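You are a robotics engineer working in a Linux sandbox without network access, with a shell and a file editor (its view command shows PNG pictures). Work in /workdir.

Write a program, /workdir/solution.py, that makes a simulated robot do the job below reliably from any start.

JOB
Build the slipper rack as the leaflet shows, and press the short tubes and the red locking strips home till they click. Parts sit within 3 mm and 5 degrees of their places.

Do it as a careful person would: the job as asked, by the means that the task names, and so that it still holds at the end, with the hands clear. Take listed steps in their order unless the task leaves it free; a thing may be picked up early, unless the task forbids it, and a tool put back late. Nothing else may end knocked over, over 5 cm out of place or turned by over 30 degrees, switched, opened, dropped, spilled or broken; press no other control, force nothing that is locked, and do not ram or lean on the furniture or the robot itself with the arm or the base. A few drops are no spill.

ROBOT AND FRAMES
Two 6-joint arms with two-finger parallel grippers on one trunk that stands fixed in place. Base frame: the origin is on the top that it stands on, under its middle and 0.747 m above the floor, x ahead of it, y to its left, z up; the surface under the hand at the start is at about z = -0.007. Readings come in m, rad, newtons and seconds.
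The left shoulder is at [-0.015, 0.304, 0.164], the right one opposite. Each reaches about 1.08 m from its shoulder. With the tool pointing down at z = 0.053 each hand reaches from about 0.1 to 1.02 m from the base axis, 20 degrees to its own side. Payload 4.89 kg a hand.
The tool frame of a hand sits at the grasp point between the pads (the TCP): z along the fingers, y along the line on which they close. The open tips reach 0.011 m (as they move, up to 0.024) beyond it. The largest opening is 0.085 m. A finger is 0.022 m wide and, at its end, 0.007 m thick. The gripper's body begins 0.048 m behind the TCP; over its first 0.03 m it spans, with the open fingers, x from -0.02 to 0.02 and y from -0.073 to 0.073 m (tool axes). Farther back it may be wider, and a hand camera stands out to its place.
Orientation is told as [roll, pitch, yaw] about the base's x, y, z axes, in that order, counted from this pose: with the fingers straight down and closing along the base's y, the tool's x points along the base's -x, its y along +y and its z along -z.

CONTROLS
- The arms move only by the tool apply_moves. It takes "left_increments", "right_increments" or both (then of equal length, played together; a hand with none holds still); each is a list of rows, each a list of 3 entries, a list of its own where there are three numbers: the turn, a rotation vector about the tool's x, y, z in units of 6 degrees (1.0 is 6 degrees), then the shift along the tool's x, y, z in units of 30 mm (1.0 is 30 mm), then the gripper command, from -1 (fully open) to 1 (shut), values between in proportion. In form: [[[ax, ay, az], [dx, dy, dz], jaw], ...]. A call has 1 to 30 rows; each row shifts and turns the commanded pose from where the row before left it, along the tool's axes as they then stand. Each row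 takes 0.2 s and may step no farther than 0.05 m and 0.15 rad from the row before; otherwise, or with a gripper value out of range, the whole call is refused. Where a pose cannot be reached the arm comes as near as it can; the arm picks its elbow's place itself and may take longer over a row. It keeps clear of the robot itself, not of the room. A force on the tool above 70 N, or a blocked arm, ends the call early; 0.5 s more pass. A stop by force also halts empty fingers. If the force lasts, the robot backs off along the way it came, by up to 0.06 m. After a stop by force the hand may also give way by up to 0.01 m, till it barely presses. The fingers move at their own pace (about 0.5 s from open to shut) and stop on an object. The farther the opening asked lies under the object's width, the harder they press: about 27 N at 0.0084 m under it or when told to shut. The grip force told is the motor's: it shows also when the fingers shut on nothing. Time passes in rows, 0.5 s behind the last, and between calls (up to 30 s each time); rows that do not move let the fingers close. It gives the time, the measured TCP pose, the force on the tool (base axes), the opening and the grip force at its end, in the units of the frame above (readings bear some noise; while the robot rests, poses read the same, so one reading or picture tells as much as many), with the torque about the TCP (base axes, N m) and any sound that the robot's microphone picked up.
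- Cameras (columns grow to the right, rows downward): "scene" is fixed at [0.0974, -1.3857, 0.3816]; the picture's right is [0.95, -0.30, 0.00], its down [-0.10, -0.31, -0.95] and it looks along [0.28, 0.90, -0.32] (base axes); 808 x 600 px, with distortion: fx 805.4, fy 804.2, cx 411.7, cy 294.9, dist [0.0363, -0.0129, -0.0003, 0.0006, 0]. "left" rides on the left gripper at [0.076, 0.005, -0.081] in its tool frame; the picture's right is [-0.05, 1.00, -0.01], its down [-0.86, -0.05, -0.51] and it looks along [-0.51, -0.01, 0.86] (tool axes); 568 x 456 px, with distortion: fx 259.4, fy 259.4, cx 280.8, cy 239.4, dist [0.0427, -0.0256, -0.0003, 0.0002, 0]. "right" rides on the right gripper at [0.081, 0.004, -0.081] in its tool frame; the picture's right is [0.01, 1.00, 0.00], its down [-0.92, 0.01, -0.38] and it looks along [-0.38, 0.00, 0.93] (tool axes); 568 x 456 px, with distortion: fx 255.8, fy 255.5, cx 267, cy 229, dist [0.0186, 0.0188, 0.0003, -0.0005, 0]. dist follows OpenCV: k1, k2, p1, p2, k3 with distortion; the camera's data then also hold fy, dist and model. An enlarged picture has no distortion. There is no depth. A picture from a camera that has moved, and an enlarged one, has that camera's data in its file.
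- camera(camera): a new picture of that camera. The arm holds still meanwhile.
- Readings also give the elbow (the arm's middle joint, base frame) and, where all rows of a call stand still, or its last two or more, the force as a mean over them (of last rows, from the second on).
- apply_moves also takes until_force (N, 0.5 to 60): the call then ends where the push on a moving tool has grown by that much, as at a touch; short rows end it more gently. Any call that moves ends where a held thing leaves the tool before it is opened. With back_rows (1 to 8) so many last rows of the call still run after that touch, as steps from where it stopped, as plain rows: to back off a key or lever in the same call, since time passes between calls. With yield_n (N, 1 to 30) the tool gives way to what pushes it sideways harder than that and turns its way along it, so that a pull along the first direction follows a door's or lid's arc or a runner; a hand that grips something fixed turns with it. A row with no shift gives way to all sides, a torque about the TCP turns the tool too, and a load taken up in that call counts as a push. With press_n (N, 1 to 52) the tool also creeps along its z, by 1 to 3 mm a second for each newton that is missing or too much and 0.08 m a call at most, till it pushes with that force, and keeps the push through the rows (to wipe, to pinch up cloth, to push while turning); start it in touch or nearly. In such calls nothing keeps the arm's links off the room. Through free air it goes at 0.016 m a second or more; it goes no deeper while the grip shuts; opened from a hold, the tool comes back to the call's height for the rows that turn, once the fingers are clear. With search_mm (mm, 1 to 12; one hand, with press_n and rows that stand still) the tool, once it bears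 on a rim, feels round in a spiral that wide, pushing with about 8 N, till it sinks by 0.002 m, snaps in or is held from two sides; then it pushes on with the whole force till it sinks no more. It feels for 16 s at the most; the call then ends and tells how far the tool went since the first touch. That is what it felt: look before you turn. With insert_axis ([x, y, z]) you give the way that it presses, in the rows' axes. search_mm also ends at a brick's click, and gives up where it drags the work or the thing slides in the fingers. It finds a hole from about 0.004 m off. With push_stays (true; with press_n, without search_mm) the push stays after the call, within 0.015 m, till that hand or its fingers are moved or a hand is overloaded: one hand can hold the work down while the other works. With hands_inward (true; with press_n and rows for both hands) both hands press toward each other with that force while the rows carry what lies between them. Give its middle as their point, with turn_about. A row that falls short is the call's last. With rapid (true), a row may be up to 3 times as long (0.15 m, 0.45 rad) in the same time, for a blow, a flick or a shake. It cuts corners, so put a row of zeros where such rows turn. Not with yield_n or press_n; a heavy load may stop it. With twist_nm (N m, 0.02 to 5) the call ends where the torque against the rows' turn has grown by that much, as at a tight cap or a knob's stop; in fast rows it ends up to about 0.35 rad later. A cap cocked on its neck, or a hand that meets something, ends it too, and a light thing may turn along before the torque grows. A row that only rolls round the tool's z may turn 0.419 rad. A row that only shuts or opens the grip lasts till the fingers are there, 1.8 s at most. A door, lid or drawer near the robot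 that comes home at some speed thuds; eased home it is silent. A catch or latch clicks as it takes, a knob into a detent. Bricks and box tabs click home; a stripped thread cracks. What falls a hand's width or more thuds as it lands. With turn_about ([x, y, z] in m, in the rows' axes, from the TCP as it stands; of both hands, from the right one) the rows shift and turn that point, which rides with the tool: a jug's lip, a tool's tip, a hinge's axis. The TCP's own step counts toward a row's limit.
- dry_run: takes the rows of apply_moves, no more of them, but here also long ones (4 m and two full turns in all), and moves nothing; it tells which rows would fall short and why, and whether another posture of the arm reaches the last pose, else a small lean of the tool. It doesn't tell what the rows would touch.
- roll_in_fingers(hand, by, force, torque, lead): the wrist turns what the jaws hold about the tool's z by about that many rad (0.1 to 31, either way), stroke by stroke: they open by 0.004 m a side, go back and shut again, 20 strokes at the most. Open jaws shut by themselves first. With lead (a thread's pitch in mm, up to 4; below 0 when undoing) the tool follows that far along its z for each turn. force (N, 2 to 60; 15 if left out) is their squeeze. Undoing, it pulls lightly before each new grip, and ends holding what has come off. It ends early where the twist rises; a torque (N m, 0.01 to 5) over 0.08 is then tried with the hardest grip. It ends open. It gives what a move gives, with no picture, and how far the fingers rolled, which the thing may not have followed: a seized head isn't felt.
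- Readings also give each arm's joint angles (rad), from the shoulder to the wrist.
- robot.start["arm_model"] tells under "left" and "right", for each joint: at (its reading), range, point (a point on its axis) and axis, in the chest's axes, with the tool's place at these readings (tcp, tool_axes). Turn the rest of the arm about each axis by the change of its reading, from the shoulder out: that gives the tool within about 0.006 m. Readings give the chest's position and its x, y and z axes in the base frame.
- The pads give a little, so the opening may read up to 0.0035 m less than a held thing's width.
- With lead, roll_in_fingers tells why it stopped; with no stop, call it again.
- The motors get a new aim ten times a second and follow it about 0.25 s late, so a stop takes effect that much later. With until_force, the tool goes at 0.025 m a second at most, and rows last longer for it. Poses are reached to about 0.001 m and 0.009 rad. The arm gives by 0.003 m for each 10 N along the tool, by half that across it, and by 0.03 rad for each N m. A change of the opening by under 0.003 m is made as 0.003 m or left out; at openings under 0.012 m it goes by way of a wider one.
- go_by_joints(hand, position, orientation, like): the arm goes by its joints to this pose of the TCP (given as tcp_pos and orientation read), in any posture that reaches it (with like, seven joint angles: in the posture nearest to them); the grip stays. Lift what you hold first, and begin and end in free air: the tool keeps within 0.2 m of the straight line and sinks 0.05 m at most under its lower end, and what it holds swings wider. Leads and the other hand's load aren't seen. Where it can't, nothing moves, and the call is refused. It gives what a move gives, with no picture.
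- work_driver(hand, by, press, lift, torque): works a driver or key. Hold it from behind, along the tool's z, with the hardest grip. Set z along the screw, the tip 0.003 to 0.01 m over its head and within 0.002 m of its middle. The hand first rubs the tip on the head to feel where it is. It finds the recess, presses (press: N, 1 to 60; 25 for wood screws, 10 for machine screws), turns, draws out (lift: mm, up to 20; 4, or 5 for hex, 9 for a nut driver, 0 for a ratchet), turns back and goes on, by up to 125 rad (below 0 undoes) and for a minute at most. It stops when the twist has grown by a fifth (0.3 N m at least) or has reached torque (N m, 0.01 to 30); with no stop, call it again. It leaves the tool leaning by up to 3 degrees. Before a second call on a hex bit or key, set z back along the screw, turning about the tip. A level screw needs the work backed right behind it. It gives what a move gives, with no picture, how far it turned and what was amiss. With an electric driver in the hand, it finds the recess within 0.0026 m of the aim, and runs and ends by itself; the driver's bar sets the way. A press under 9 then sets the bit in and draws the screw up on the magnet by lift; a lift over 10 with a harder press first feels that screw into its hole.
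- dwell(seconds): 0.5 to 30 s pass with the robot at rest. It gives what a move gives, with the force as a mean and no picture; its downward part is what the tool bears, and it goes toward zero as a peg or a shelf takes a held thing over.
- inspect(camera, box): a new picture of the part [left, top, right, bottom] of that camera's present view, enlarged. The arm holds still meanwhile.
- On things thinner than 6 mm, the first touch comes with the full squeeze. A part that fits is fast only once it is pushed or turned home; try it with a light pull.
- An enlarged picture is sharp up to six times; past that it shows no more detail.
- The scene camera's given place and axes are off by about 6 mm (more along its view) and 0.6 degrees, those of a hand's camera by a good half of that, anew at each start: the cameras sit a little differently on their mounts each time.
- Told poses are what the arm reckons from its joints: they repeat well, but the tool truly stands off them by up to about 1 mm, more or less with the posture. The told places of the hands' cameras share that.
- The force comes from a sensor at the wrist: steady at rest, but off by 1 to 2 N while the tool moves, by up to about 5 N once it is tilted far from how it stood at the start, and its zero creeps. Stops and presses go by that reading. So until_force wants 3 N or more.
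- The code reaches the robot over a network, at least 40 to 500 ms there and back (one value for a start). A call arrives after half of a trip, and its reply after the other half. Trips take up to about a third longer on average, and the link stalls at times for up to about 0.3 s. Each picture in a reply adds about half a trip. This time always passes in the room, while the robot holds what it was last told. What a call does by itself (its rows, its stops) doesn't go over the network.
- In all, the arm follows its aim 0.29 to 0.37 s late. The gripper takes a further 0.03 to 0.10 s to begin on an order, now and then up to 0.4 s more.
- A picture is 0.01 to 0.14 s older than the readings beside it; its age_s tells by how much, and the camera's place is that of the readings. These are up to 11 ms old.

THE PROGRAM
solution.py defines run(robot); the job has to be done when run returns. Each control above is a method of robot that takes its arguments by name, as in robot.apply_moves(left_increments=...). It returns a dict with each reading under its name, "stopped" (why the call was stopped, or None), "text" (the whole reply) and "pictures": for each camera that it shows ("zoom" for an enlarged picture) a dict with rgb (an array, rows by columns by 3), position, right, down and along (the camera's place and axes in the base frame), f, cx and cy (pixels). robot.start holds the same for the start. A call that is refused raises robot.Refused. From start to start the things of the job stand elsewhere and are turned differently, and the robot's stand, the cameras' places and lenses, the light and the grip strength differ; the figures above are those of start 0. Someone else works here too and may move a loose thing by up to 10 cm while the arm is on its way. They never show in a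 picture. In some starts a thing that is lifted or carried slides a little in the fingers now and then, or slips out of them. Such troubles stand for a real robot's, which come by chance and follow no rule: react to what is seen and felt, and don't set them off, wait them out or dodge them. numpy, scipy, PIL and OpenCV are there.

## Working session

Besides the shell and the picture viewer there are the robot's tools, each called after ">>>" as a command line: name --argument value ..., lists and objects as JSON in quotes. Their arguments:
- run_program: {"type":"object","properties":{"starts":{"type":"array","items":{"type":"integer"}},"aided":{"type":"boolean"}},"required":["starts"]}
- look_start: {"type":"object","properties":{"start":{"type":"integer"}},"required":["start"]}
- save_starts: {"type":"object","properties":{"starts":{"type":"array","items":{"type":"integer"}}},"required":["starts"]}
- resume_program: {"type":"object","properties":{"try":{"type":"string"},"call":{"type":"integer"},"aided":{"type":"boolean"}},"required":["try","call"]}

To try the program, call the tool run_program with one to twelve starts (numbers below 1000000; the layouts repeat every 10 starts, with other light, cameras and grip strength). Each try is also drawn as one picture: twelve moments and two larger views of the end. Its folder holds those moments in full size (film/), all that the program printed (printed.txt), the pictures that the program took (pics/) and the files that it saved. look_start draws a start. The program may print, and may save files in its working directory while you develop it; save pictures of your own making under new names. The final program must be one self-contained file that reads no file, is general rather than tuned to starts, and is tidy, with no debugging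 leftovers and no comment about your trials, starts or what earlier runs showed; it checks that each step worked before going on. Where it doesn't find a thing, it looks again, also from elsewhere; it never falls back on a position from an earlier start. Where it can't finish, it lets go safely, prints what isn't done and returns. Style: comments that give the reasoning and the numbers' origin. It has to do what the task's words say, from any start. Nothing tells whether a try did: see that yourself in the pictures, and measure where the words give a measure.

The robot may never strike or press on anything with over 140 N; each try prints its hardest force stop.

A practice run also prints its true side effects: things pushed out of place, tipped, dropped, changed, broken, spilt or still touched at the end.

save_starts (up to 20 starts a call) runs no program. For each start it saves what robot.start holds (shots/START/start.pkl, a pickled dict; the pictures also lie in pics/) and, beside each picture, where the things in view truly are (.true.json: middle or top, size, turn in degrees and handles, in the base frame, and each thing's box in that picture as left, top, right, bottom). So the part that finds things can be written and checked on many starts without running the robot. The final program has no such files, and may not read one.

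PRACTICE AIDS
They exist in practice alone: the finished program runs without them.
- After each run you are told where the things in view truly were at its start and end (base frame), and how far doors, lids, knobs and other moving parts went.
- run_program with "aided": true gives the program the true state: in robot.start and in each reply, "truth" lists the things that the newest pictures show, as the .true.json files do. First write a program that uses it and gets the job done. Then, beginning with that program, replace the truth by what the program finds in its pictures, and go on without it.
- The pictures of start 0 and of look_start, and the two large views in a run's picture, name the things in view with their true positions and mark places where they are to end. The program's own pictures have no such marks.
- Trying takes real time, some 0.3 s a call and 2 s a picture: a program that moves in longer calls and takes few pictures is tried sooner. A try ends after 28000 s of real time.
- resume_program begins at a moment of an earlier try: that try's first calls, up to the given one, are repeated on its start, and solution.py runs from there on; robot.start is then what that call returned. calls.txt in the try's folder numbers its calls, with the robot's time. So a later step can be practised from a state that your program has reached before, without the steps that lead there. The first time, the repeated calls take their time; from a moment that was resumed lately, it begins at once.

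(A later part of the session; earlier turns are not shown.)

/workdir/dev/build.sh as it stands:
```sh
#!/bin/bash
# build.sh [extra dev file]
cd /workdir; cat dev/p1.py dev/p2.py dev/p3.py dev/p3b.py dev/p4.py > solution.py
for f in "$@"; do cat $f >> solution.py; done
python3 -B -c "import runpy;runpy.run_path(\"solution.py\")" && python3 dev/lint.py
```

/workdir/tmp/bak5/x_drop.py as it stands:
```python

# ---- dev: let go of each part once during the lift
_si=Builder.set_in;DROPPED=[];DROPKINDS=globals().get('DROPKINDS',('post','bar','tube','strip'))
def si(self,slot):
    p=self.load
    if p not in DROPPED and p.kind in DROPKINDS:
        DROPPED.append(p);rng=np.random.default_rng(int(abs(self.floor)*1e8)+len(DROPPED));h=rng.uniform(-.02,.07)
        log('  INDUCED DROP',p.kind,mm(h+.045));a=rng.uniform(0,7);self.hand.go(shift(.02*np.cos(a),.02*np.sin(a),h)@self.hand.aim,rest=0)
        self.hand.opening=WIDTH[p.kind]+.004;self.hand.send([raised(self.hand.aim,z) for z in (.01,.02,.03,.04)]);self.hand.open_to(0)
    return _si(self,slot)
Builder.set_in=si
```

```bash
cd /workdir; sed -n '1,32p' runs/037_start66/log.txt | grep -v "fit track" | cut -c1-170; grep -E "INDUCED|truly" runs/037_start66/log.txt | cut -c1-120; python3 dev/resume.py 032_start63 249 dev/x_drop.py
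```

```text
357   truly [('[379.0 -568.0 32.0]', 108)]
369   find bar True 1.40 [390.4 -582.6 36.9] | 1.39 [390.4 -582.8 36.5] | 1.21 [370.7 -555.6 24.4] | 1.17 [371.2 -558.3 27.2]
369     close 361 1.21 [0.59 0.47 0.8 ] [390.3 -582.4 37.2] TRUE-ERR [-0.5 -0.4 -1.3] tilt 108
369   locate bar   None [107.7 69.9 43.1 487.0 -2156.1 -1396.9] TRUE-ERR [-0.5 -0.4 -1.3] tilt 108
369 > build_in bar [0.0 -133.8 131.9]
369 > lay_out bar [386.4 -471.0 127.1]
371   hold [0.0 27.6 16.5] stance [[-0.57, 0.29, 0.11, 0.25, 1.91, -1.27], [0.64, 0.5, 0.02, -0.78, 2.35, -2.18]]
375   mv [380.3 -559.2 60.5] F [-0.3 -0.6  0.8] T [ 0.14 -0.05 -0.01] w [43.3]  
382   mv [382.7 -226.2 60.4] F [-0.8  0.2  1.2] T [ 0.04 -0.05  0.11] w [32.8]  row 11 : F by as muc
398   truly [('[383.0 -242.0 45.0]', 0)]
410   find bar True 1.78 [383.3 -241.9 24.0] | 1.23 [416.0 -240.2 23.6] | 1.23 [415.5 -235.9 23.5] | 1.20 [416.0 -245.9 24.0]
410     close 402 1.76 [1. 1. 1.] [383.2 -242.8 24.6] TRUE-ERR [0.1 -0.3 -1.0]
410   locate bar   None [0.6 -6.4 -8.8 -550.9 6.1 26.2] TRUE-ERR [0.1 -0.3 -1.0]
412   hold [16.5 0.0 32.0] stance [[0.14, 0.36, 0.13, -0.0, 1.59, 0.1], [-0.61, 0.29, 0.24, -0.0, 1.57, 2.51]]
416   mv [400.0 -240.5 57.5] F [-0.3  0.2  0.6] T [-0.03 -0.03 -0.01] w [34.9]  
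418 > set_in [0.0 -133.8 131.9]
422   gauge bar True [0.97] [0.2 -0.1 -2.3 0.1 -34.4 0.8] TRUE-ERR [0.6 0.4 -0.3] tilt 2
425   gauge bar True [1.] [0.0 -0.0 -0.0 0.0 -0.1 0.1] TRUE-ERR [0.0 0.6 -0.9]
357   truly [('[379.0 -568.0 32.0]', 108)]
398   truly [('[383.0 -242.0 45.0]', 0)]
455   INDUCED DROP tube 15 of 34 [393.3 -222.7 278.1]
468   truly [('[371.0 -154.0 12.0]', 172)]
509   INDUCED DROP tube 6 of 34 [307.7 -82.3 264.7]
522   truly [('[354.0 -90.0 12.0]', 34)]
562   INDUCED DROP tube 5 of 30 [315.3 -42.0 165.5]
575   truly [('[355.0 -50.0 12.0]', 11)]
617   INDUCED DROP tube 15 of 34 [396.0 -199.2 278.1]
630   truly [('[398.0 -151.0 14.0]', 13)]
672   INDUCED DROP tube 6 of 30 [330.0 34.8 259.7]
685   truly [('[369.0 10.0 17.0]', 135)]
727   INDUCED DROP strip 14 of 48 [328.5 -659.0 279.2]
740   truly [('[291.0 -662.0 1.0]', 0)]
787   INDUCED DROP strip 8 of 47 [277.6 -777.6 279.9]
800   truly [('[239.0 -798.0 1.0]', 0)]
NO ATTR {'CELL', 'TOP', 'append'}
lines 1668 long []
```

>>> resume_program --try "032_start63" --call 249 --aided true

```text
start 63: the program ran to its end; ended at 1475 s after 769 calls; force stops 0; side effects: none; picture: runs/038_start63/film.png
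truly, at the start (base frame, m): slipper rack base middle [0.306, -0.391, 0.009], turned -88.0 degrees; side bar middle [0.226, -0.663, 0.009], turned -87.0 degrees; side bar middle [0.185, -0.715, 0.009], turned -92.0 degrees; long tube middle [0.339, -0.037, 0.007], turned 170.0 degrees; long tube middle [0.332, -0.076, 0.007], turned 170.0 degrees; long tube middle [0.325, -0.117, 0.007], turned 170.0 degrees; long tube middle [0.318, -0.155, 0.007], turned 170.0 degrees; long tube middle [0.311, -0.195, 0.007], turned 170.0 degrees; short tube middle [0.18, -0.585, 0.062], turned 115.0 degrees; short tube middle [0.224, -0.586, 0.062], turned -63.0 degrees; short tube middle [0.269, -0.586, 0.062], turned -133.0 degrees; short tube middle [0.313, -0.587, 0.062], turned -160.0 degrees; locking strip middle [0.196, -0.764, -0.004], turned -95.0 degrees; locking strip middle [0.139, -0.813, -0.004], turned -108.0 degrees; brown mailer tuck flap middle [0.328, -1.027, -0.008], turned to -0.0 degrees (shut 90.0, open 0.0); brown mailer left lid wing middle [0.192, -0.959, -0.008], turned to 0.0 degrees (shut 90.0, open 0.0)
truly, at the end (base frame, m): slipper rack base middle [0.366, -0.382, 0.009], turned -90.0 degrees; side bar middle [0.367, -0.515, 0.14], turned 90.0 degrees; side bar middle [0.366, -0.249, 0.14], turned -90.0 degrees; long tube middle [0.301, -0.382, 0.147], turned 90.0 degrees; long tube middle [0.333, -0.382, 0.147], turned 90.0 degrees; long tube middle [0.367, -0.381, 0.147], turned 90.0 degrees; long tube middle [0.4, -0.382, 0.147], turned -90.0 degrees; long tube middle [0.432, -0.381, 0.147], turned -90.0 degrees; short tube middle [0.457, -0.248, 0.071], turned -75.0 degrees; short tube middle [0.276, -0.515, 0.071], turned 147.0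 degrees; short tube middle [0.458, -0.514, 0.071], turned -79.0 degrees; short tube middle [0.274, -0.249, 0.071], turned 57.0 degrees; locking strip middle [0.196, -0.763, -0.004], turned -94.0 degrees; locking strip middle [0.198, -0.853, 0.003], turned 72.0 degrees; brown mailer tuck flap middle [0.328, -1.027, -0.008], turned to -0.0 degrees (shut 90.0, open 0.0); brown mailer lid middle [0.244, -1.068, -0.008], turned to -0.0 degrees (shut 90.0, open 0.0)
truly, parts that move: brown mailer tuck flap turns from 90 (shut) to 0 (open) degrees: -0 at the start, -0 to -0 on the way, -0 at the end; brown mailer left lid wing turns from 90 (shut) to 0 (open) degrees: 0 at the start, 0 to 0 on the way, 0 at the end; brown mailer lid turns from 90 (shut) to 0 (open) degrees: -0 at the start, -0 to -0 on the way, -0 at the end; brown mailer left back ear turns from 90 (shut) to 0 (open) degrees: 0 at the start, 0 to 0 on the way, 0 at the end
347 Trying again: a part slipped out of the fingers.
379 Trying again: a part slipped out of the fingers.
413 Trying again: a part slipped out of the fingers.
448 Trying again: a part slipped out of the fingers.
559 Trying again: a part slipped out of the fingers.
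612 Trying again: a part slipped out of the fingers.
681 Trying again: a part slipped out of the fingers.
735 Trying again: a part slipped out of the fingers.
789 Trying again: a part slipped out of the fingers.
845 Trying again: a part slipped out of the fingers.
1017 Giving up: a strip was not found.
1018 Not built in: strip, strip.
1018 calls 1018 real 1101s
```

```bash
cd /workdir && grep -E "INDUCED|truly|shove|lay_out|left the tool|locate" runs/038_start63/log.txt | cut -c1-150 | head -48; grep -E "find strip|close 8" runs/038_start63/log.txt | head -5 | cut -c1-160;  python3 dev/v.py 038_start63 3 1 -849 -853 -857
```

```text
249 > lay_out post [272.2 -521.5 70.7]
249 > shove post [363.0 -388.3 26.5]
267   truly [('[156.0 -652.0 -2.0]', 90)]
279   locate post None [5.7 4.0 0.0 -0.0 -0.0 3132.3] TRUE-ERR [-0.5 0.5 0.6] tilt 90
305   truly []
317   locate post   None [-0.2 -4.0 2.0 0.9 3.7 -7.4] 
346   mv [233.3 -716.8 66.6] F [0.1 0.  0.2] T [-0.01  0.02  0.  ] w [0.0]  row 1 : the held thing left the tool; the commanded pose is now the measur
346   INDUCED DROP bar 5 of 50 [233.3 -716.4 66.7]
359   truly [('[191.0 -716.0 9.0]', 0)]
371   locate bar   None [5.9 -0.2 0.0 -0.0 -0.0 7.1] TRUE-ERR [-0.5 0.8 1.2]
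379   mv [240.3 -717.6 66.4] F [ 0.4 -0.1  0.4] T [0.02 0.07 0.  ] w [0.0]  row 7 : the held thing left the tool; the commanded pose is now the measur
391   truly [('[189.0 -717.0 9.0]', 0)]
403   locate bar   None [-3.0 -1.6 -0.0 -0.0 -0.0 -18.6] TRUE-ERR [-0.9 0.2 1.2]
413   mv [238.3 -719.9 154.2] F [ 0.4 -0.4  0.5] T [0.08 0.08 0.  ] w [0.0]  row 5 : the held thing left the tool; the commanded pose is now the measu
425   truly [('[196.0 -715.0 9.0]', 0)]
437   locate bar   None [6.3 3.1 0.0 -0.0 0.0 -39.3] TRUE-ERR [-0.8 0.7 1.2]
447   INDUCED DROP bar 15 of 50 [274.3 -639.5 282.8]
460   truly [('[246.0 -654.0 3.0]', 90)]
472   locate bar   None [26.7 33.3 13.0 1578.5 -214.4 -219.3] TRUE-ERR [-0.6 0.5 0.6] tilt 90
472 > lay_out bar [363.7 -520.3 121.4]
500   truly []
512   locate bar   None [-1.5 -0.0 -12.0 -545.1 4.2 8.0] 
558   INDUCED DROP tube 7 of 34 [217.4 -178.8 274.5]
571   truly [('[312.0 -196.0 7.0]', 101)]
583   locate tube   None [0.2 -0.5 -1.7 -0.0 11.8 0.5] TRUE-ERR [-1.0 0.4 -0.5] dz 14
611   INDUCED DROP tube 17 of 34 [373.6 -287.7 274.8]
624   truly [('[389.0 -168.0 7.0]', 101)]
648   locate tube   None [50.2 2.2 1.7 -0.3 -4.3 -86.0] TRUE-ERR [-21.3 5.9 3.0] dz 14
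680   INDUCED DROP tube 3 of 67 [374.5 -125.5 173.2]
694   truly [('[326.0 -116.0 7.0]', 11)]
706   locate tube   None [-0.3 -0.8 0.1 17.1 -0.1 3137.4] TRUE-ERR [-1.2 0.6 1.4] dz 14
734   INDUCED DROP tube 18 of 67 [388.3 -146.4 335.1]
748   truly [('[412.0 -75.0 15.0]', 106)]
760   locate tube   None [-79.1 -15.2 6.6 -152.3 91.7 2056.3] TRUE-ERR [-0.0 -0.3 -0.1] dz 53
788   INDUCED DROP tube 9 of 31 [410.7 -116.2 274.8]
802   truly [('[364.0 -34.0 5.0]', 139)]
814   locate tube   None [-22.4 -8.0 -3.4 108.6 -9.0 2988.7] TRUE-ERR [-1.3 1.0 -0.1] dz 35
844   INDUCED DROP strip 12 of 52 [211.0 -787.5 275.6]
857   truly [('[198.0 -853.0 3.0]', 90)]
893   truly [('[198.0 -853.0 3.0]', 90)]
909   truly [('[198.0 -853.0 3.0]', 90)]
941   truly [('[198.0 -853.0 3.0]', 90)]
977   truly [('[198.0 -853.0 3.0]', 90)]
1001   truly [('[198.0 -853.0 3.0]', 90)]
814     close 806 1.31 [0.85 0.92 0.9 ] [362.7 -33.0 4.9] TRUE-ERR [-1.3 1.0 -0.1] dz 35
881   find strip False 0.93 [201.6 -846.1 3.8] | 0.77 [196.0 -858.6 -8.0] | 0.53 [164.0 -666.5 -1.5] | 0.48 [77.4 -753.5 -9.1]
881     close 861 0.73 [0.19 0.48 0.42] [201.6 -846.7 3.7] TRUE-ERR [3.8 6.6 6.4] tilt 90
881     close 873 0.75 [0.43 0.47 0.42] [195.6 -856.9 -4.7] TRUE-ERR [-2.5 -4.1 -1.9] tilt 90
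893   find strip False 0.56 [153.1 -668.2 0.2] | 0.54 [246.7 -671.6 2.0] | 0.50 [236.6 -670.5 3.2] | 0.49 [289.0 -671.5 0.3]
```

View /workdir/tmp/a.png

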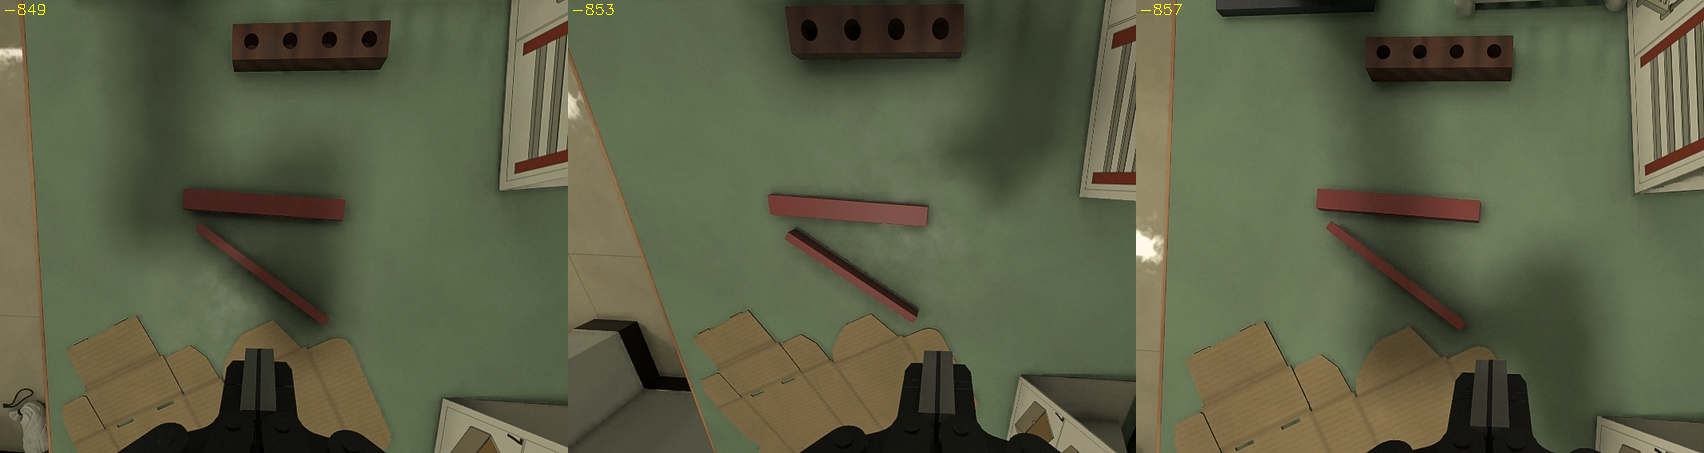

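```bash
cd /workdir; python3 dev/v.py 038_start63 3 1 -861 -865 -869; python3 -c "
import cv2,numpy as np
a=cv2.imread('tmp/a.png');cv2.imwrite('tmp/a.png',(255*(a/255.)**.6).astype('uint8'))"; grep -A5 "^648   find" runs/038_start63/log.txt | cut -c1-170
```

```text
648   find tube True 1.46 [400.6 -378.3 143.9] | 1.16 [366.9 -162.1 10.3] | 0.96 [399.3 -384.5 34.8] | 0.89 [366.1 -384.5 34.7]
648     close 628 0.93 [0.34 0.62 0.84] [400.7 -430.3 138.8] TRUE-ERR [-30.3 -49.3 -8.2] dz 14
648     close 640 1.36 [0.66 0.77 0.91] [367.7 -162.1 10.0] TRUE-ERR [-21.3 5.9 3.0] dz 14
648   locate tube   None [50.2 2.2 1.7 -0.3 -4.3 -86.0] TRUE-ERR [-21.3 5.9 3.0] dz 14
648 > build_in tube [32.7 0.0 156.7]
650   hold [-51.3 0.0 16.0] stance [[0.45, 0.35, 0.1, 0.0, 1.57, 0.71], [-0.44, 0.31, 0.24, -0.0, 1.57, -2.02]]
```

View /workdir/tmp/a.png

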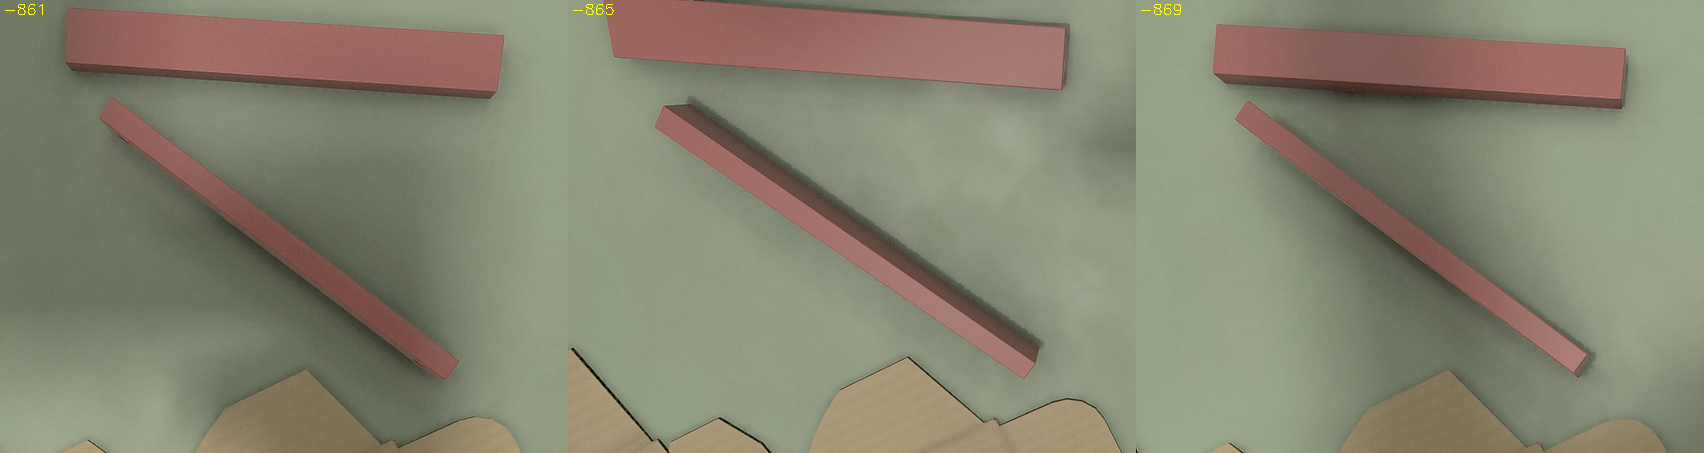

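```bash
cd /workdir; ls; wc -l dev/p*.py
```

```text
dev
pics
runs
shots
solution.py
start0
tmp
  342 dev/p1.py
  449 dev/p2.py
  108 dev/p3.py
  134 dev/p3b.py
  633 dev/p4.py
 1666 total
```

```bash
cd /workdir; cat dev/p1.py
```

```text
"""Builds the slipper rack with the right arm and its hand camera.

Steps, in the leaflet's order: four short tubes ("posts") into the base, two side bars onto them
with the notches inward, five long tubes into the notches, two red strips onto the bars' pins.

The rack stands so near the right arm that the arm's shoulder housing sweeps through it. So the
base is first slid outward, and every grasp and path is checked against a model of arm and parts.
Things are found by fitting their edges to pictures. Lengths are in metres, angles in radians, and
poses are 4 x 4 matrices in the base frame.
"""
import itertools

import cv2
import numpy as np
from scipy.spatial.transform import Rotation

# ---------------------------------------------------------------------------------------- frames

X, Y, Z = np.eye(3)


def shift(x=0.0, y=0.0, z=0.0):
    pose = np.eye(4)
    pose[:3, 3] = x, y, z
    return pose


def nudge(step):
    """Pose(s) from six numbers each: a shift and a rotation vector."""
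    step = np.asarray(step, float)
    pose = np.zeros(step.shape[:-1] + (4, 4))
    pose[..., :3, :3] = Rotation.from_rotvec(step[..., 3:].reshape(-1, 3)).as_matrix().reshape(
        step.shape[:-1] + (3, 3))
    pose[..., :3, 3] = step[..., :3]
    pose[..., 3, 3] = 1
    return pose


def nudges(*values):
    """Poses from all combinations of the values given for each of the six numbers."""
    return nudge(np.reshape(np.meshgrid(*values), (6, -1)).T)


def turn(axis, angle):
    return nudge([0, 0, 0, *(axis * angle)])


def flat(x, y, z, yaw):
    return nudge([x, y, z, 0, 0, yaw])


def inv(pose):
    return np.linalg.inv(pose)


def apply(pose, points):
    """Points (m x 3) carried by one pose, or by each of a stack of poses."""
    return points @ np.swapaxes(pose[..., :3, :3], -1, -2) + pose[..., None, :3, 3]


def offset(start, end):
    """The six numbers that nudge one pose into another, in the first one's axes."""
    step = inv(start) @ end
    return np.r_[step[:3, 3], Rotation.from_matrix(step[:3, :3]).as_rotvec()]


def raised(pose, height):
    return shift(z=height) @ pose


def yaw_of(pose):
    return np.arctan2(pose[1, 0], pose[0, 0])


def length(vectors):
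    return np.linalg.norm(vectors, axis=-1)


def unit(vectors):
    return vectors / (length(vectors)[..., None] + 1e-12)


def spread(half, step):
    """Values from -half to half, zero among them."""
    return np.arange(-round(half / step), round(half / step) + 1) * step


DOWN = turn(Y, np.pi)           # the tool's axes at orientation [0, 0, 0]
UPRIGHT = turn(Y, -np.pi / 2)   # stands a part's x axis up
HALF_TURN = turn(Z, np.pi)


def tool_pose(reply, side):
    pose = shift(*reply[f"{side}_tcp_pos"])
    pose[:3, :3] = Rotation.from_euler("xyz", reply[f"{side}_orientation"]).as_matrix()
    return pose @ DOWN


def camera_pose(picture):
    pose = shift(*picture["position"])
    pose[:3, :3] = Rotation.from_matrix(np.c_[picture["right"], picture["down"], picture["along"]]).as_matrix()
    return pose


# ----------------------------------------------------------------------------------------- parts
# Sizes of a kit of scale 1, measured in rectified close-ups; the scale of the kit at hand is found
# with the camera. A part's x axis runs along it. Tubes have their origin in the middle, all else
# under the middle. The base's slats run along its y; a bar's notches open toward its -y.

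SOCKET_X, SOCKET_Y, SOCKET_TOP, SOCKET_R, BORE_R = 0.095, 0.138, 0.040, 0.013, 0.0082
SLAT_PITCH, SLAT_HALF, SLAT_TOP, RAIL_HALF, RAIL_TOP = 0.036, 0.009, 0.0294, 0.008, 0.0314
POST_HALF, POST_R, POST_SEAT = 0.070, 0.008, 0.014
BAR_HALF, BAR_BODY, BAR_TOP, BAR_SEAT, PIN = 0.013, 0.084, 0.034, 0.136, 0.006
NOTCH_PITCH, NOTCH_HALF, NOTCH_WALL, NOTCH_DEPTH = 0.034, 0.0066, 0.005, 0.013
TUBE_HALF, TUBE_R, CHAMFER = 0.1422, 0.006, 0.001
STRIP_HALF, STRIP_TOP = 0.108, 0.012
REST_X, REST_Y, REST_TOP, REST_PITCH = 0.090, 0.100, 0.018, 0.042
HOLDER_X, HOLDER_Y, HOLDER_TOP, HOLDER_PITCH, HOLDER_FLOOR = 0.092, 0.019, 0.026, 0.046, 0.005
LEAFLET_HALF, LEAFLET_SLOPE, LEAFLET_LEAN, LEAFLET_DEPTH = 0.210, 0.297, 0.47, 0.19   # A3, whatever the kit's scale

WIDTH = {"post": 2 * POST_R, "tube": 2 * TUBE_R, "bar": 2 * BAR_HALF, "strip": 2 * BAR_HALF,
         "base": 2 * SLAT_HALF}
RODS = {"post": (POST_HALF, POST_R), "tube": (TUBE_HALF, TUBE_R)}
CHANNEL = {"post": "steel", "tube": "steel", "base": "white", "bar": "white"}
CORNERS = list(itertools.product((1, -1), repeat=2))

# Each kind's bulk as rounded boxes: (middle, half sizes, rounding added all round).
BULK = {
    "base": [((0, 0, RAIL_TOP / 2), (2 * SLAT_PITCH + SLAT_HALF, SOCKET_Y + RAIL_HALF, RAIL_TOP / 2), 0)]
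    + [((a * SOCKET_X, b * SOCKET_Y, SOCKET_TOP / 2), (0.007, 0.007, SOCKET_TOP / 2 - 0.006), 0.006)
       for a, b in CORNERS],
    "post": [((0, 0, 0), (POST_HALF - POST_R, 0, 0), POST_R)],
    "tube": [((0, 0, 0), (TUBE_HALF - TUBE_R, 0, 0), TUBE_R)],
    "bar": [((0, 0, BAR_TOP / 2), (STRIP_HALF - 0.006, BAR_HALF - 0.006, BAR_TOP / 2 - 0.006), 0.006)],
    "strip": [((0, 0, STRIP_TOP / 2), (STRIP_HALF, BAR_HALF, STRIP_TOP / 2), 0)],
    "rest": [((0, 0, 0.002), (REST_X, REST_Y, 0.002), 0)]
    + [((a * (REST_X - 0.01), 0, REST_TOP / 2), (0.01, REST_Y, REST_TOP / 2), 0) for a in (1, -1)],
    "holder": [((0, 0, HOLDER_TOP / 2), (HOLDER_X, HOLDER_Y, HOLDER_TOP / 2), 0)],
}
LEAFLET_FACE = turn(Y, LEAFLET_LEAN)   # from the middle of its foot: x into the sheet, z up along it


class Thing:
    """A thing on the bench, where it was last seen."""

    def __init__(self, kind, pose, scale, on=None, channel=None):
        self.kind, self.pose, self.scale = kind, pose, scale
        self.home = pose                                      # where it was first seen
        self.on = on                                          # the thing that it stands in and moves with
        self.channel = channel or CHANNEL.get(kind, "red")   # of a view, in which its edges are sought

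    def at(self, pose, channel=None):
        return Thing(self.kind, pose, self.scale, channel=channel or self.channel)

    def roll(self):
        """By how many quarter turns a bar has tumbled about its length: -1 to 2."""
        quarters = round(np.arctan2(self.pose[2, 1], self.pose[2, 2]) / (np.pi / 2))
        return (quarters + 1) % 4 - 1 if self.kind == "bar" else 0

    def rolls(self, angles):
        """Turns about a bar's middle line."""
        middle = shift(z=BAR_TOP / 2 * self.scale)
        return middle @ nudges(0, 0, 0, angles, 0, 0) @ inv(middle)

    def width(self):
        """Between the faces that the fingers take it by."""
        return (BAR_TOP if self.roll() % 2 else WIDTH[self.kind]) * self.scale

    def boxes(self):
        """(pose, half sizes, rounding) of each box of its bulk."""
        if self.kind == "leaflet":   # and the room's wall, which can't be nearer than the back of its stand
            wall = max((self.pose @ shift(LEAFLET_DEPTH, y))[0, 3] for y in (LEAFLET_HALF, -LEAFLET_HALF))
            return [(self.pose @ LEAFLET_FACE @ shift(0.05, 0, LEAFLET_SLOPE / 2),
                     np.array([0.05, LEAFLET_HALF, LEAFLET_SLOPE / 2]), 0.0), (shift(wall + 2), np.full(3, 2.0), 0.0)]
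        k = self.scale
        return [(self.pose @ shift(*np.multiply(middle, k)), np.multiply(half, k), rounding * k)
                for middle, half, rounding in BULK[self.kind]]

    def distance(self, points):
        """How far points lie from its bulk; below zero inside it."""
        least = np.inf
        for pose, half, rounding in self.boxes():
            out = np.abs((points - pose[:3, 3]) @ pose[:3, :3]) - half
            least = np.minimum(least, length(np.maximum(out, 0)) + np.minimum(out.max(-1), 0) - rounding)
        return least

    def ends(self):
        """The two ends of a part's middle line."""
        pose, half, rounding = self.boxes()[0]
        return apply(pose, np.outer((-1, 1), X) * (half[0] + rounding))

    def balls(self):
        """Its bulk as balls (x, y, z, radius) 12 mm apart at most, so that no tube fits between."""
        balls = []
        for pose, half, rounding in self.boxes():
            grid = np.array(list(itertools.product(
                *[np.linspace(-h, h, int(np.ceil(h / 0.006)) + 1) for h in half])))
            grid = grid[(np.abs(grid) > half - 1e-9).sum(1) >= 2]   # the edges are enough
            balls.append(np.c_[apply(pose, grid), np.full(len(grid), rounding)])
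        return np.vstack(balls)


def gaps(middles, radii, things):
    """The gap between each ball and the nearest of the things, 0.1 at most."""
    return np.min([np.full(middles.shape[:-1], 0.1)] + [thing.distance(middles) - radii for thing in things], 0)


def rack_parts(base):
    """The parts in their places on the base, in building order. Those far away and on the right come
    first, as the others would be in the way of the shoulder housing, which swings in from the left."""
    k, top = base.scale, BAR_SEAT + BAR_TOP

    def part(kind, x, y, z, attitude=np.eye(4)):
        return Thing(kind, base.pose @ shift(x * k, y * k, z * k) @ attitude, k, base)

    return ([part("post", a * SOCKET_X, b * SOCKET_Y, POST_SEAT + POST_HALF, UPRIGHT) for a, b in CORNERS]
            + [part("bar", 0, -SOCKET_Y, BAR_SEAT, HALF_TURN), part("bar", 0, SOCKET_Y, BAR_SEAT)]
            + [part("tube", i * NOTCH_PITCH, 0, top - NOTCH_DEPTH + TUBE_R, turn(Z, np.pi / 2))
               for i in range(2, -3, -1)]
            + [part("strip", 0, b * SOCKET_Y, top) for b in (-1, 1)])


# ------------------------------------------------------------------------------------- the arm
# Link lengths from robot.start["arm_model"]; the radii of the housings as seen in the pictures.

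UPPER_ARM, FOREARM, WRIST_LINK, HAND_LENGTH, SIDESTEP = 0.425, 0.392, 0.100, 0.242, 0.134
HOUSING_END, HOUSING_R = 0.158, 0.061
TIP, PALM = 0.024, 0.048   # nearly shut fingers end this far beyond the TCP; the palm lies behind it


def hand_balls(opening):
    """Fingers, linkage, body and camera as balls in the tool's frame."""
    pad = opening / 2
    side = [(x, pad + 0.004, z, 0.004) for x in (-0.007, 0.007) for z in (TIP - 0.004, 0.01, 0, -0.01)]
    side += [(0, pad + 0.007, TIP - 0.012, 0.007), (0, pad + 0.009, -0.004, 0.009)]
    side += [(0, pad + 0.014, -0.026, 0.016), (0, pad / 2 + 0.04, -0.05, 0.02), (0, 0.054, -0.075, 0.02)]
    return np.array(side + [(x, -y, z, r) for x, y, z, r in side]
                    + [(0, 0, -0.078, 0.03), (0, 0, -0.11, 0.042), (0, 0, -0.15, 0.042),
                       (0, 0, -0.19, 0.042), (0.085, 0, -0.092, 0.027)])


class Arm:
    """Kinematics of the right arm, elbow up and wrist down, for stacks of tool poses.

    A pose is told by its "stance": heading of the arm, reach and height of the wrist from the
    shoulder, slope of the wrist link, and the last two joints. Moving evenly from one stance to
    another swings the shoulder housing through no more than the angle between them.
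    """

    def __init__(self, start):
        self.shoulder = np.add(start["chest position"], start["arm_model"]["right"]["point"][0])
        self.camera = inv(tool_pose(start, "right")) @ camera_pose(start["pictures"]["right"])
        # Learnt from pictures: how far the readings of joints 2 to 5 are off, the step from the
        # camera's told pose to its true one, and the tint that it gives to white and grey things.
        self.zeros, self.mount, self.cast = np.zeros(4), np.eye(4), 0.0

    @staticmethod
    def _axes(heading):
        ahead = np.outer(np.cos(heading), X) + np.outer(np.sin(heading), Y)
        return ahead, np.cross(Z, ahead)

    def stances(self, poses):
        tool_x, tool_y, tool_z, tcp = np.moveaxis(np.asarray(poses)[:, :3], 2, 0)
        wrist = tcp - HAND_LENGTH * tool_z - self.shoulder
        reach = np.sqrt(np.maximum(length(wrist[:, :2]) ** 2 - SIDESTEP ** 2, 0))
        heading = np.arctan2(wrist[:, 1], wrist[:, 0]) - np.arctan2(SIDESTEP, reach)
        ahead, aside = self._axes(heading)
        link = unit(np.cross(tool_z, aside))
        return np.c_[heading, reach, wrist[:, 2], np.arctan2(link[:, 2], (link * ahead).sum(1)),
                     np.arccos(np.clip((tool_z * aside).sum(1), -1, 1)),
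                     np.arctan2((tool_y * link).sum(1), -(tool_x * link).sum(1))]

    def _wrist(self, stances):
        ahead, aside = self._axes(stances[:, 0])
        link = np.cos(stances[:, 3:4]) * ahead + np.sin(stances[:, 3:4]) * Z
        return self.shoulder + SIDESTEP * aside + stances[:, 1:2] * ahead + stances[:, 2:3] * Z, link

    def poses(self, stances):
        aside = self._axes(stances[:, 0])[1]
        wrist, link = self._wrist(stances)
        tool_z = np.cos(stances[:, 4:5]) * aside + np.sin(stances[:, 4:5]) * np.cross(aside, link)
        tool_x = -np.cos(stances[:, 5:]) * link - np.sin(stances[:, 5:]) * np.cross(tool_z, link)
        poses = np.tile(np.eye(4), (len(stances), 1, 1))
        poses[:, :3] = np.stack([tool_x, np.cross(tool_z, tool_x), tool_z, wrist + HAND_LENGTH * tool_z], 2)
        return poses

    @staticmethod
    def _fold(stances):
        """The distance that upper arm and forearm span, and the upper arm's lean from the vertical."""
        reach, height, slope = stances.T[1:4]
        out, up = reach - WRIST_LINK * np.cos(slope), height - WRIST_LINK * np.sin(slope)
        span = np.hypot(out, up)
        cosine = (UPPER_ARM ** 2 + span ** 2 - FOREARM ** 2) / (2 * UPPER_ARM * span)
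        return span, np.arctan2(out, up) - np.arccos(np.clip(cosine, -1, 1))

    def correct(self, poses, sign):
        """The true poses for told ones (sign 1), or the told poses for true ones (sign -1)."""
        stances, zeros = self.stances(poses), sign * self.zeros
        heading, reach, height, slope, bend, roll = stances.T
        # The links as complex numbers in the arm's plane.
        upper, link = UPPER_ARM * 1j / np.exp(1j * self._fold(stances)[1]), WRIST_LINK * np.exp(1j * slope)
        wrist = np.c_[upper, reach + 1j * height - upper - link, link] @ np.exp(1j * zeros[:3].cumsum())
        return self.poses(np.c_[heading, wrist.real, wrist.imag, slope + zeros[:3].sum(), bend + zeros[3], roll])

    def room(self, poses, opening, things, floor, load=np.zeros((0, 4))):
        """The least gap of arm, hand and load (balls in the tool's frame) to the things, the bench
        and the arm itself over all poses; below zero if a pose is out of reach. Gaps of fingers and
        load count fourfold, as their places are known that much better."""
        poses = np.asarray(poses)
        stances = self.stances(poses)
        (heading, reach, _, _, bend, roll), (span, lean) = stances.T, self._fold(stances)
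        # Under 0.16 the forearm meets the shoulder; the last joint ends at 3.05 rad.
        if (reach.min() < 0.06 or span.min() < 0.162 or span.max() > 0.79 or np.abs(roll).max() > 2.98
                or np.abs(bend - np.pi / 2).max() > 1.25 or lean.min() < -1.45):
            return -1.0
        ahead, aside = self._axes(heading)
        wrist, link = self._wrist(stances)
        root = self.shoulder + SIDESTEP * aside
        upper = UPPER_ARM * (np.sin(lean)[:, None] * ahead + np.cos(lean)[:, None] * Z)
        knee = wrist - WRIST_LINK * link
        trunk = [(self.shoulder + 0 * aside, self.shoulder + HOUSING_END * aside, HOUSING_R),
                 (root, root + upper, 0.055),
                 (self.shoulder + 0 * aside, self.shoulder * [1, 1, 0] + 0 * aside, 0.07)]
        starts, ends, radii = map(np.array, zip(
            trunk[1], (wrist, knee, 0.048), (knee, knee - SIDESTEP * aside, 0.048),
            (knee - SIDESTEP * aside, self.shoulder + upper, 0.045)))
        limbs = np.linspace(starts, ends, 7)
        # The housing has to swing here from the left, where it is out of everything's way.
        housing = self.shoulder + HOUSING_END * self._axes(np.linspace(0, heading.min(), 24))[1]
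        least = min(gaps(limbs, radii[:, None], things).min(), gaps(housing, HOUSING_R, things).min(),
                    (limbs[..., 2] - radii[:, None]).min() - floor)
        balls = np.vstack([hand_balls(opening), load])
        middles, radii = apply(poses, balls[:, :3]), balls[:, 3]
        bulky = radii >= 0.02
        free = np.minimum(gaps(middles, radii, things), middles[..., 2] - radii - floor + 0.003 * ~bulky)
        least = min(least, (free * np.where(bulky, 1, 4)).min())
        for a, b, radius in trunk:
            rel, axis = middles - a[:, None], (b - a)[:, None]
            along = np.clip((rel * axis).sum(2) / (axis * axis).sum(2), 0, 1)
            # The controller keeps the hand 12 mm from the arm, as dry_run shows.
            least = min(least, (length(rel - along[..., None] * axis) - radius - radii - 0.012 * bulky).min())
        return least
```

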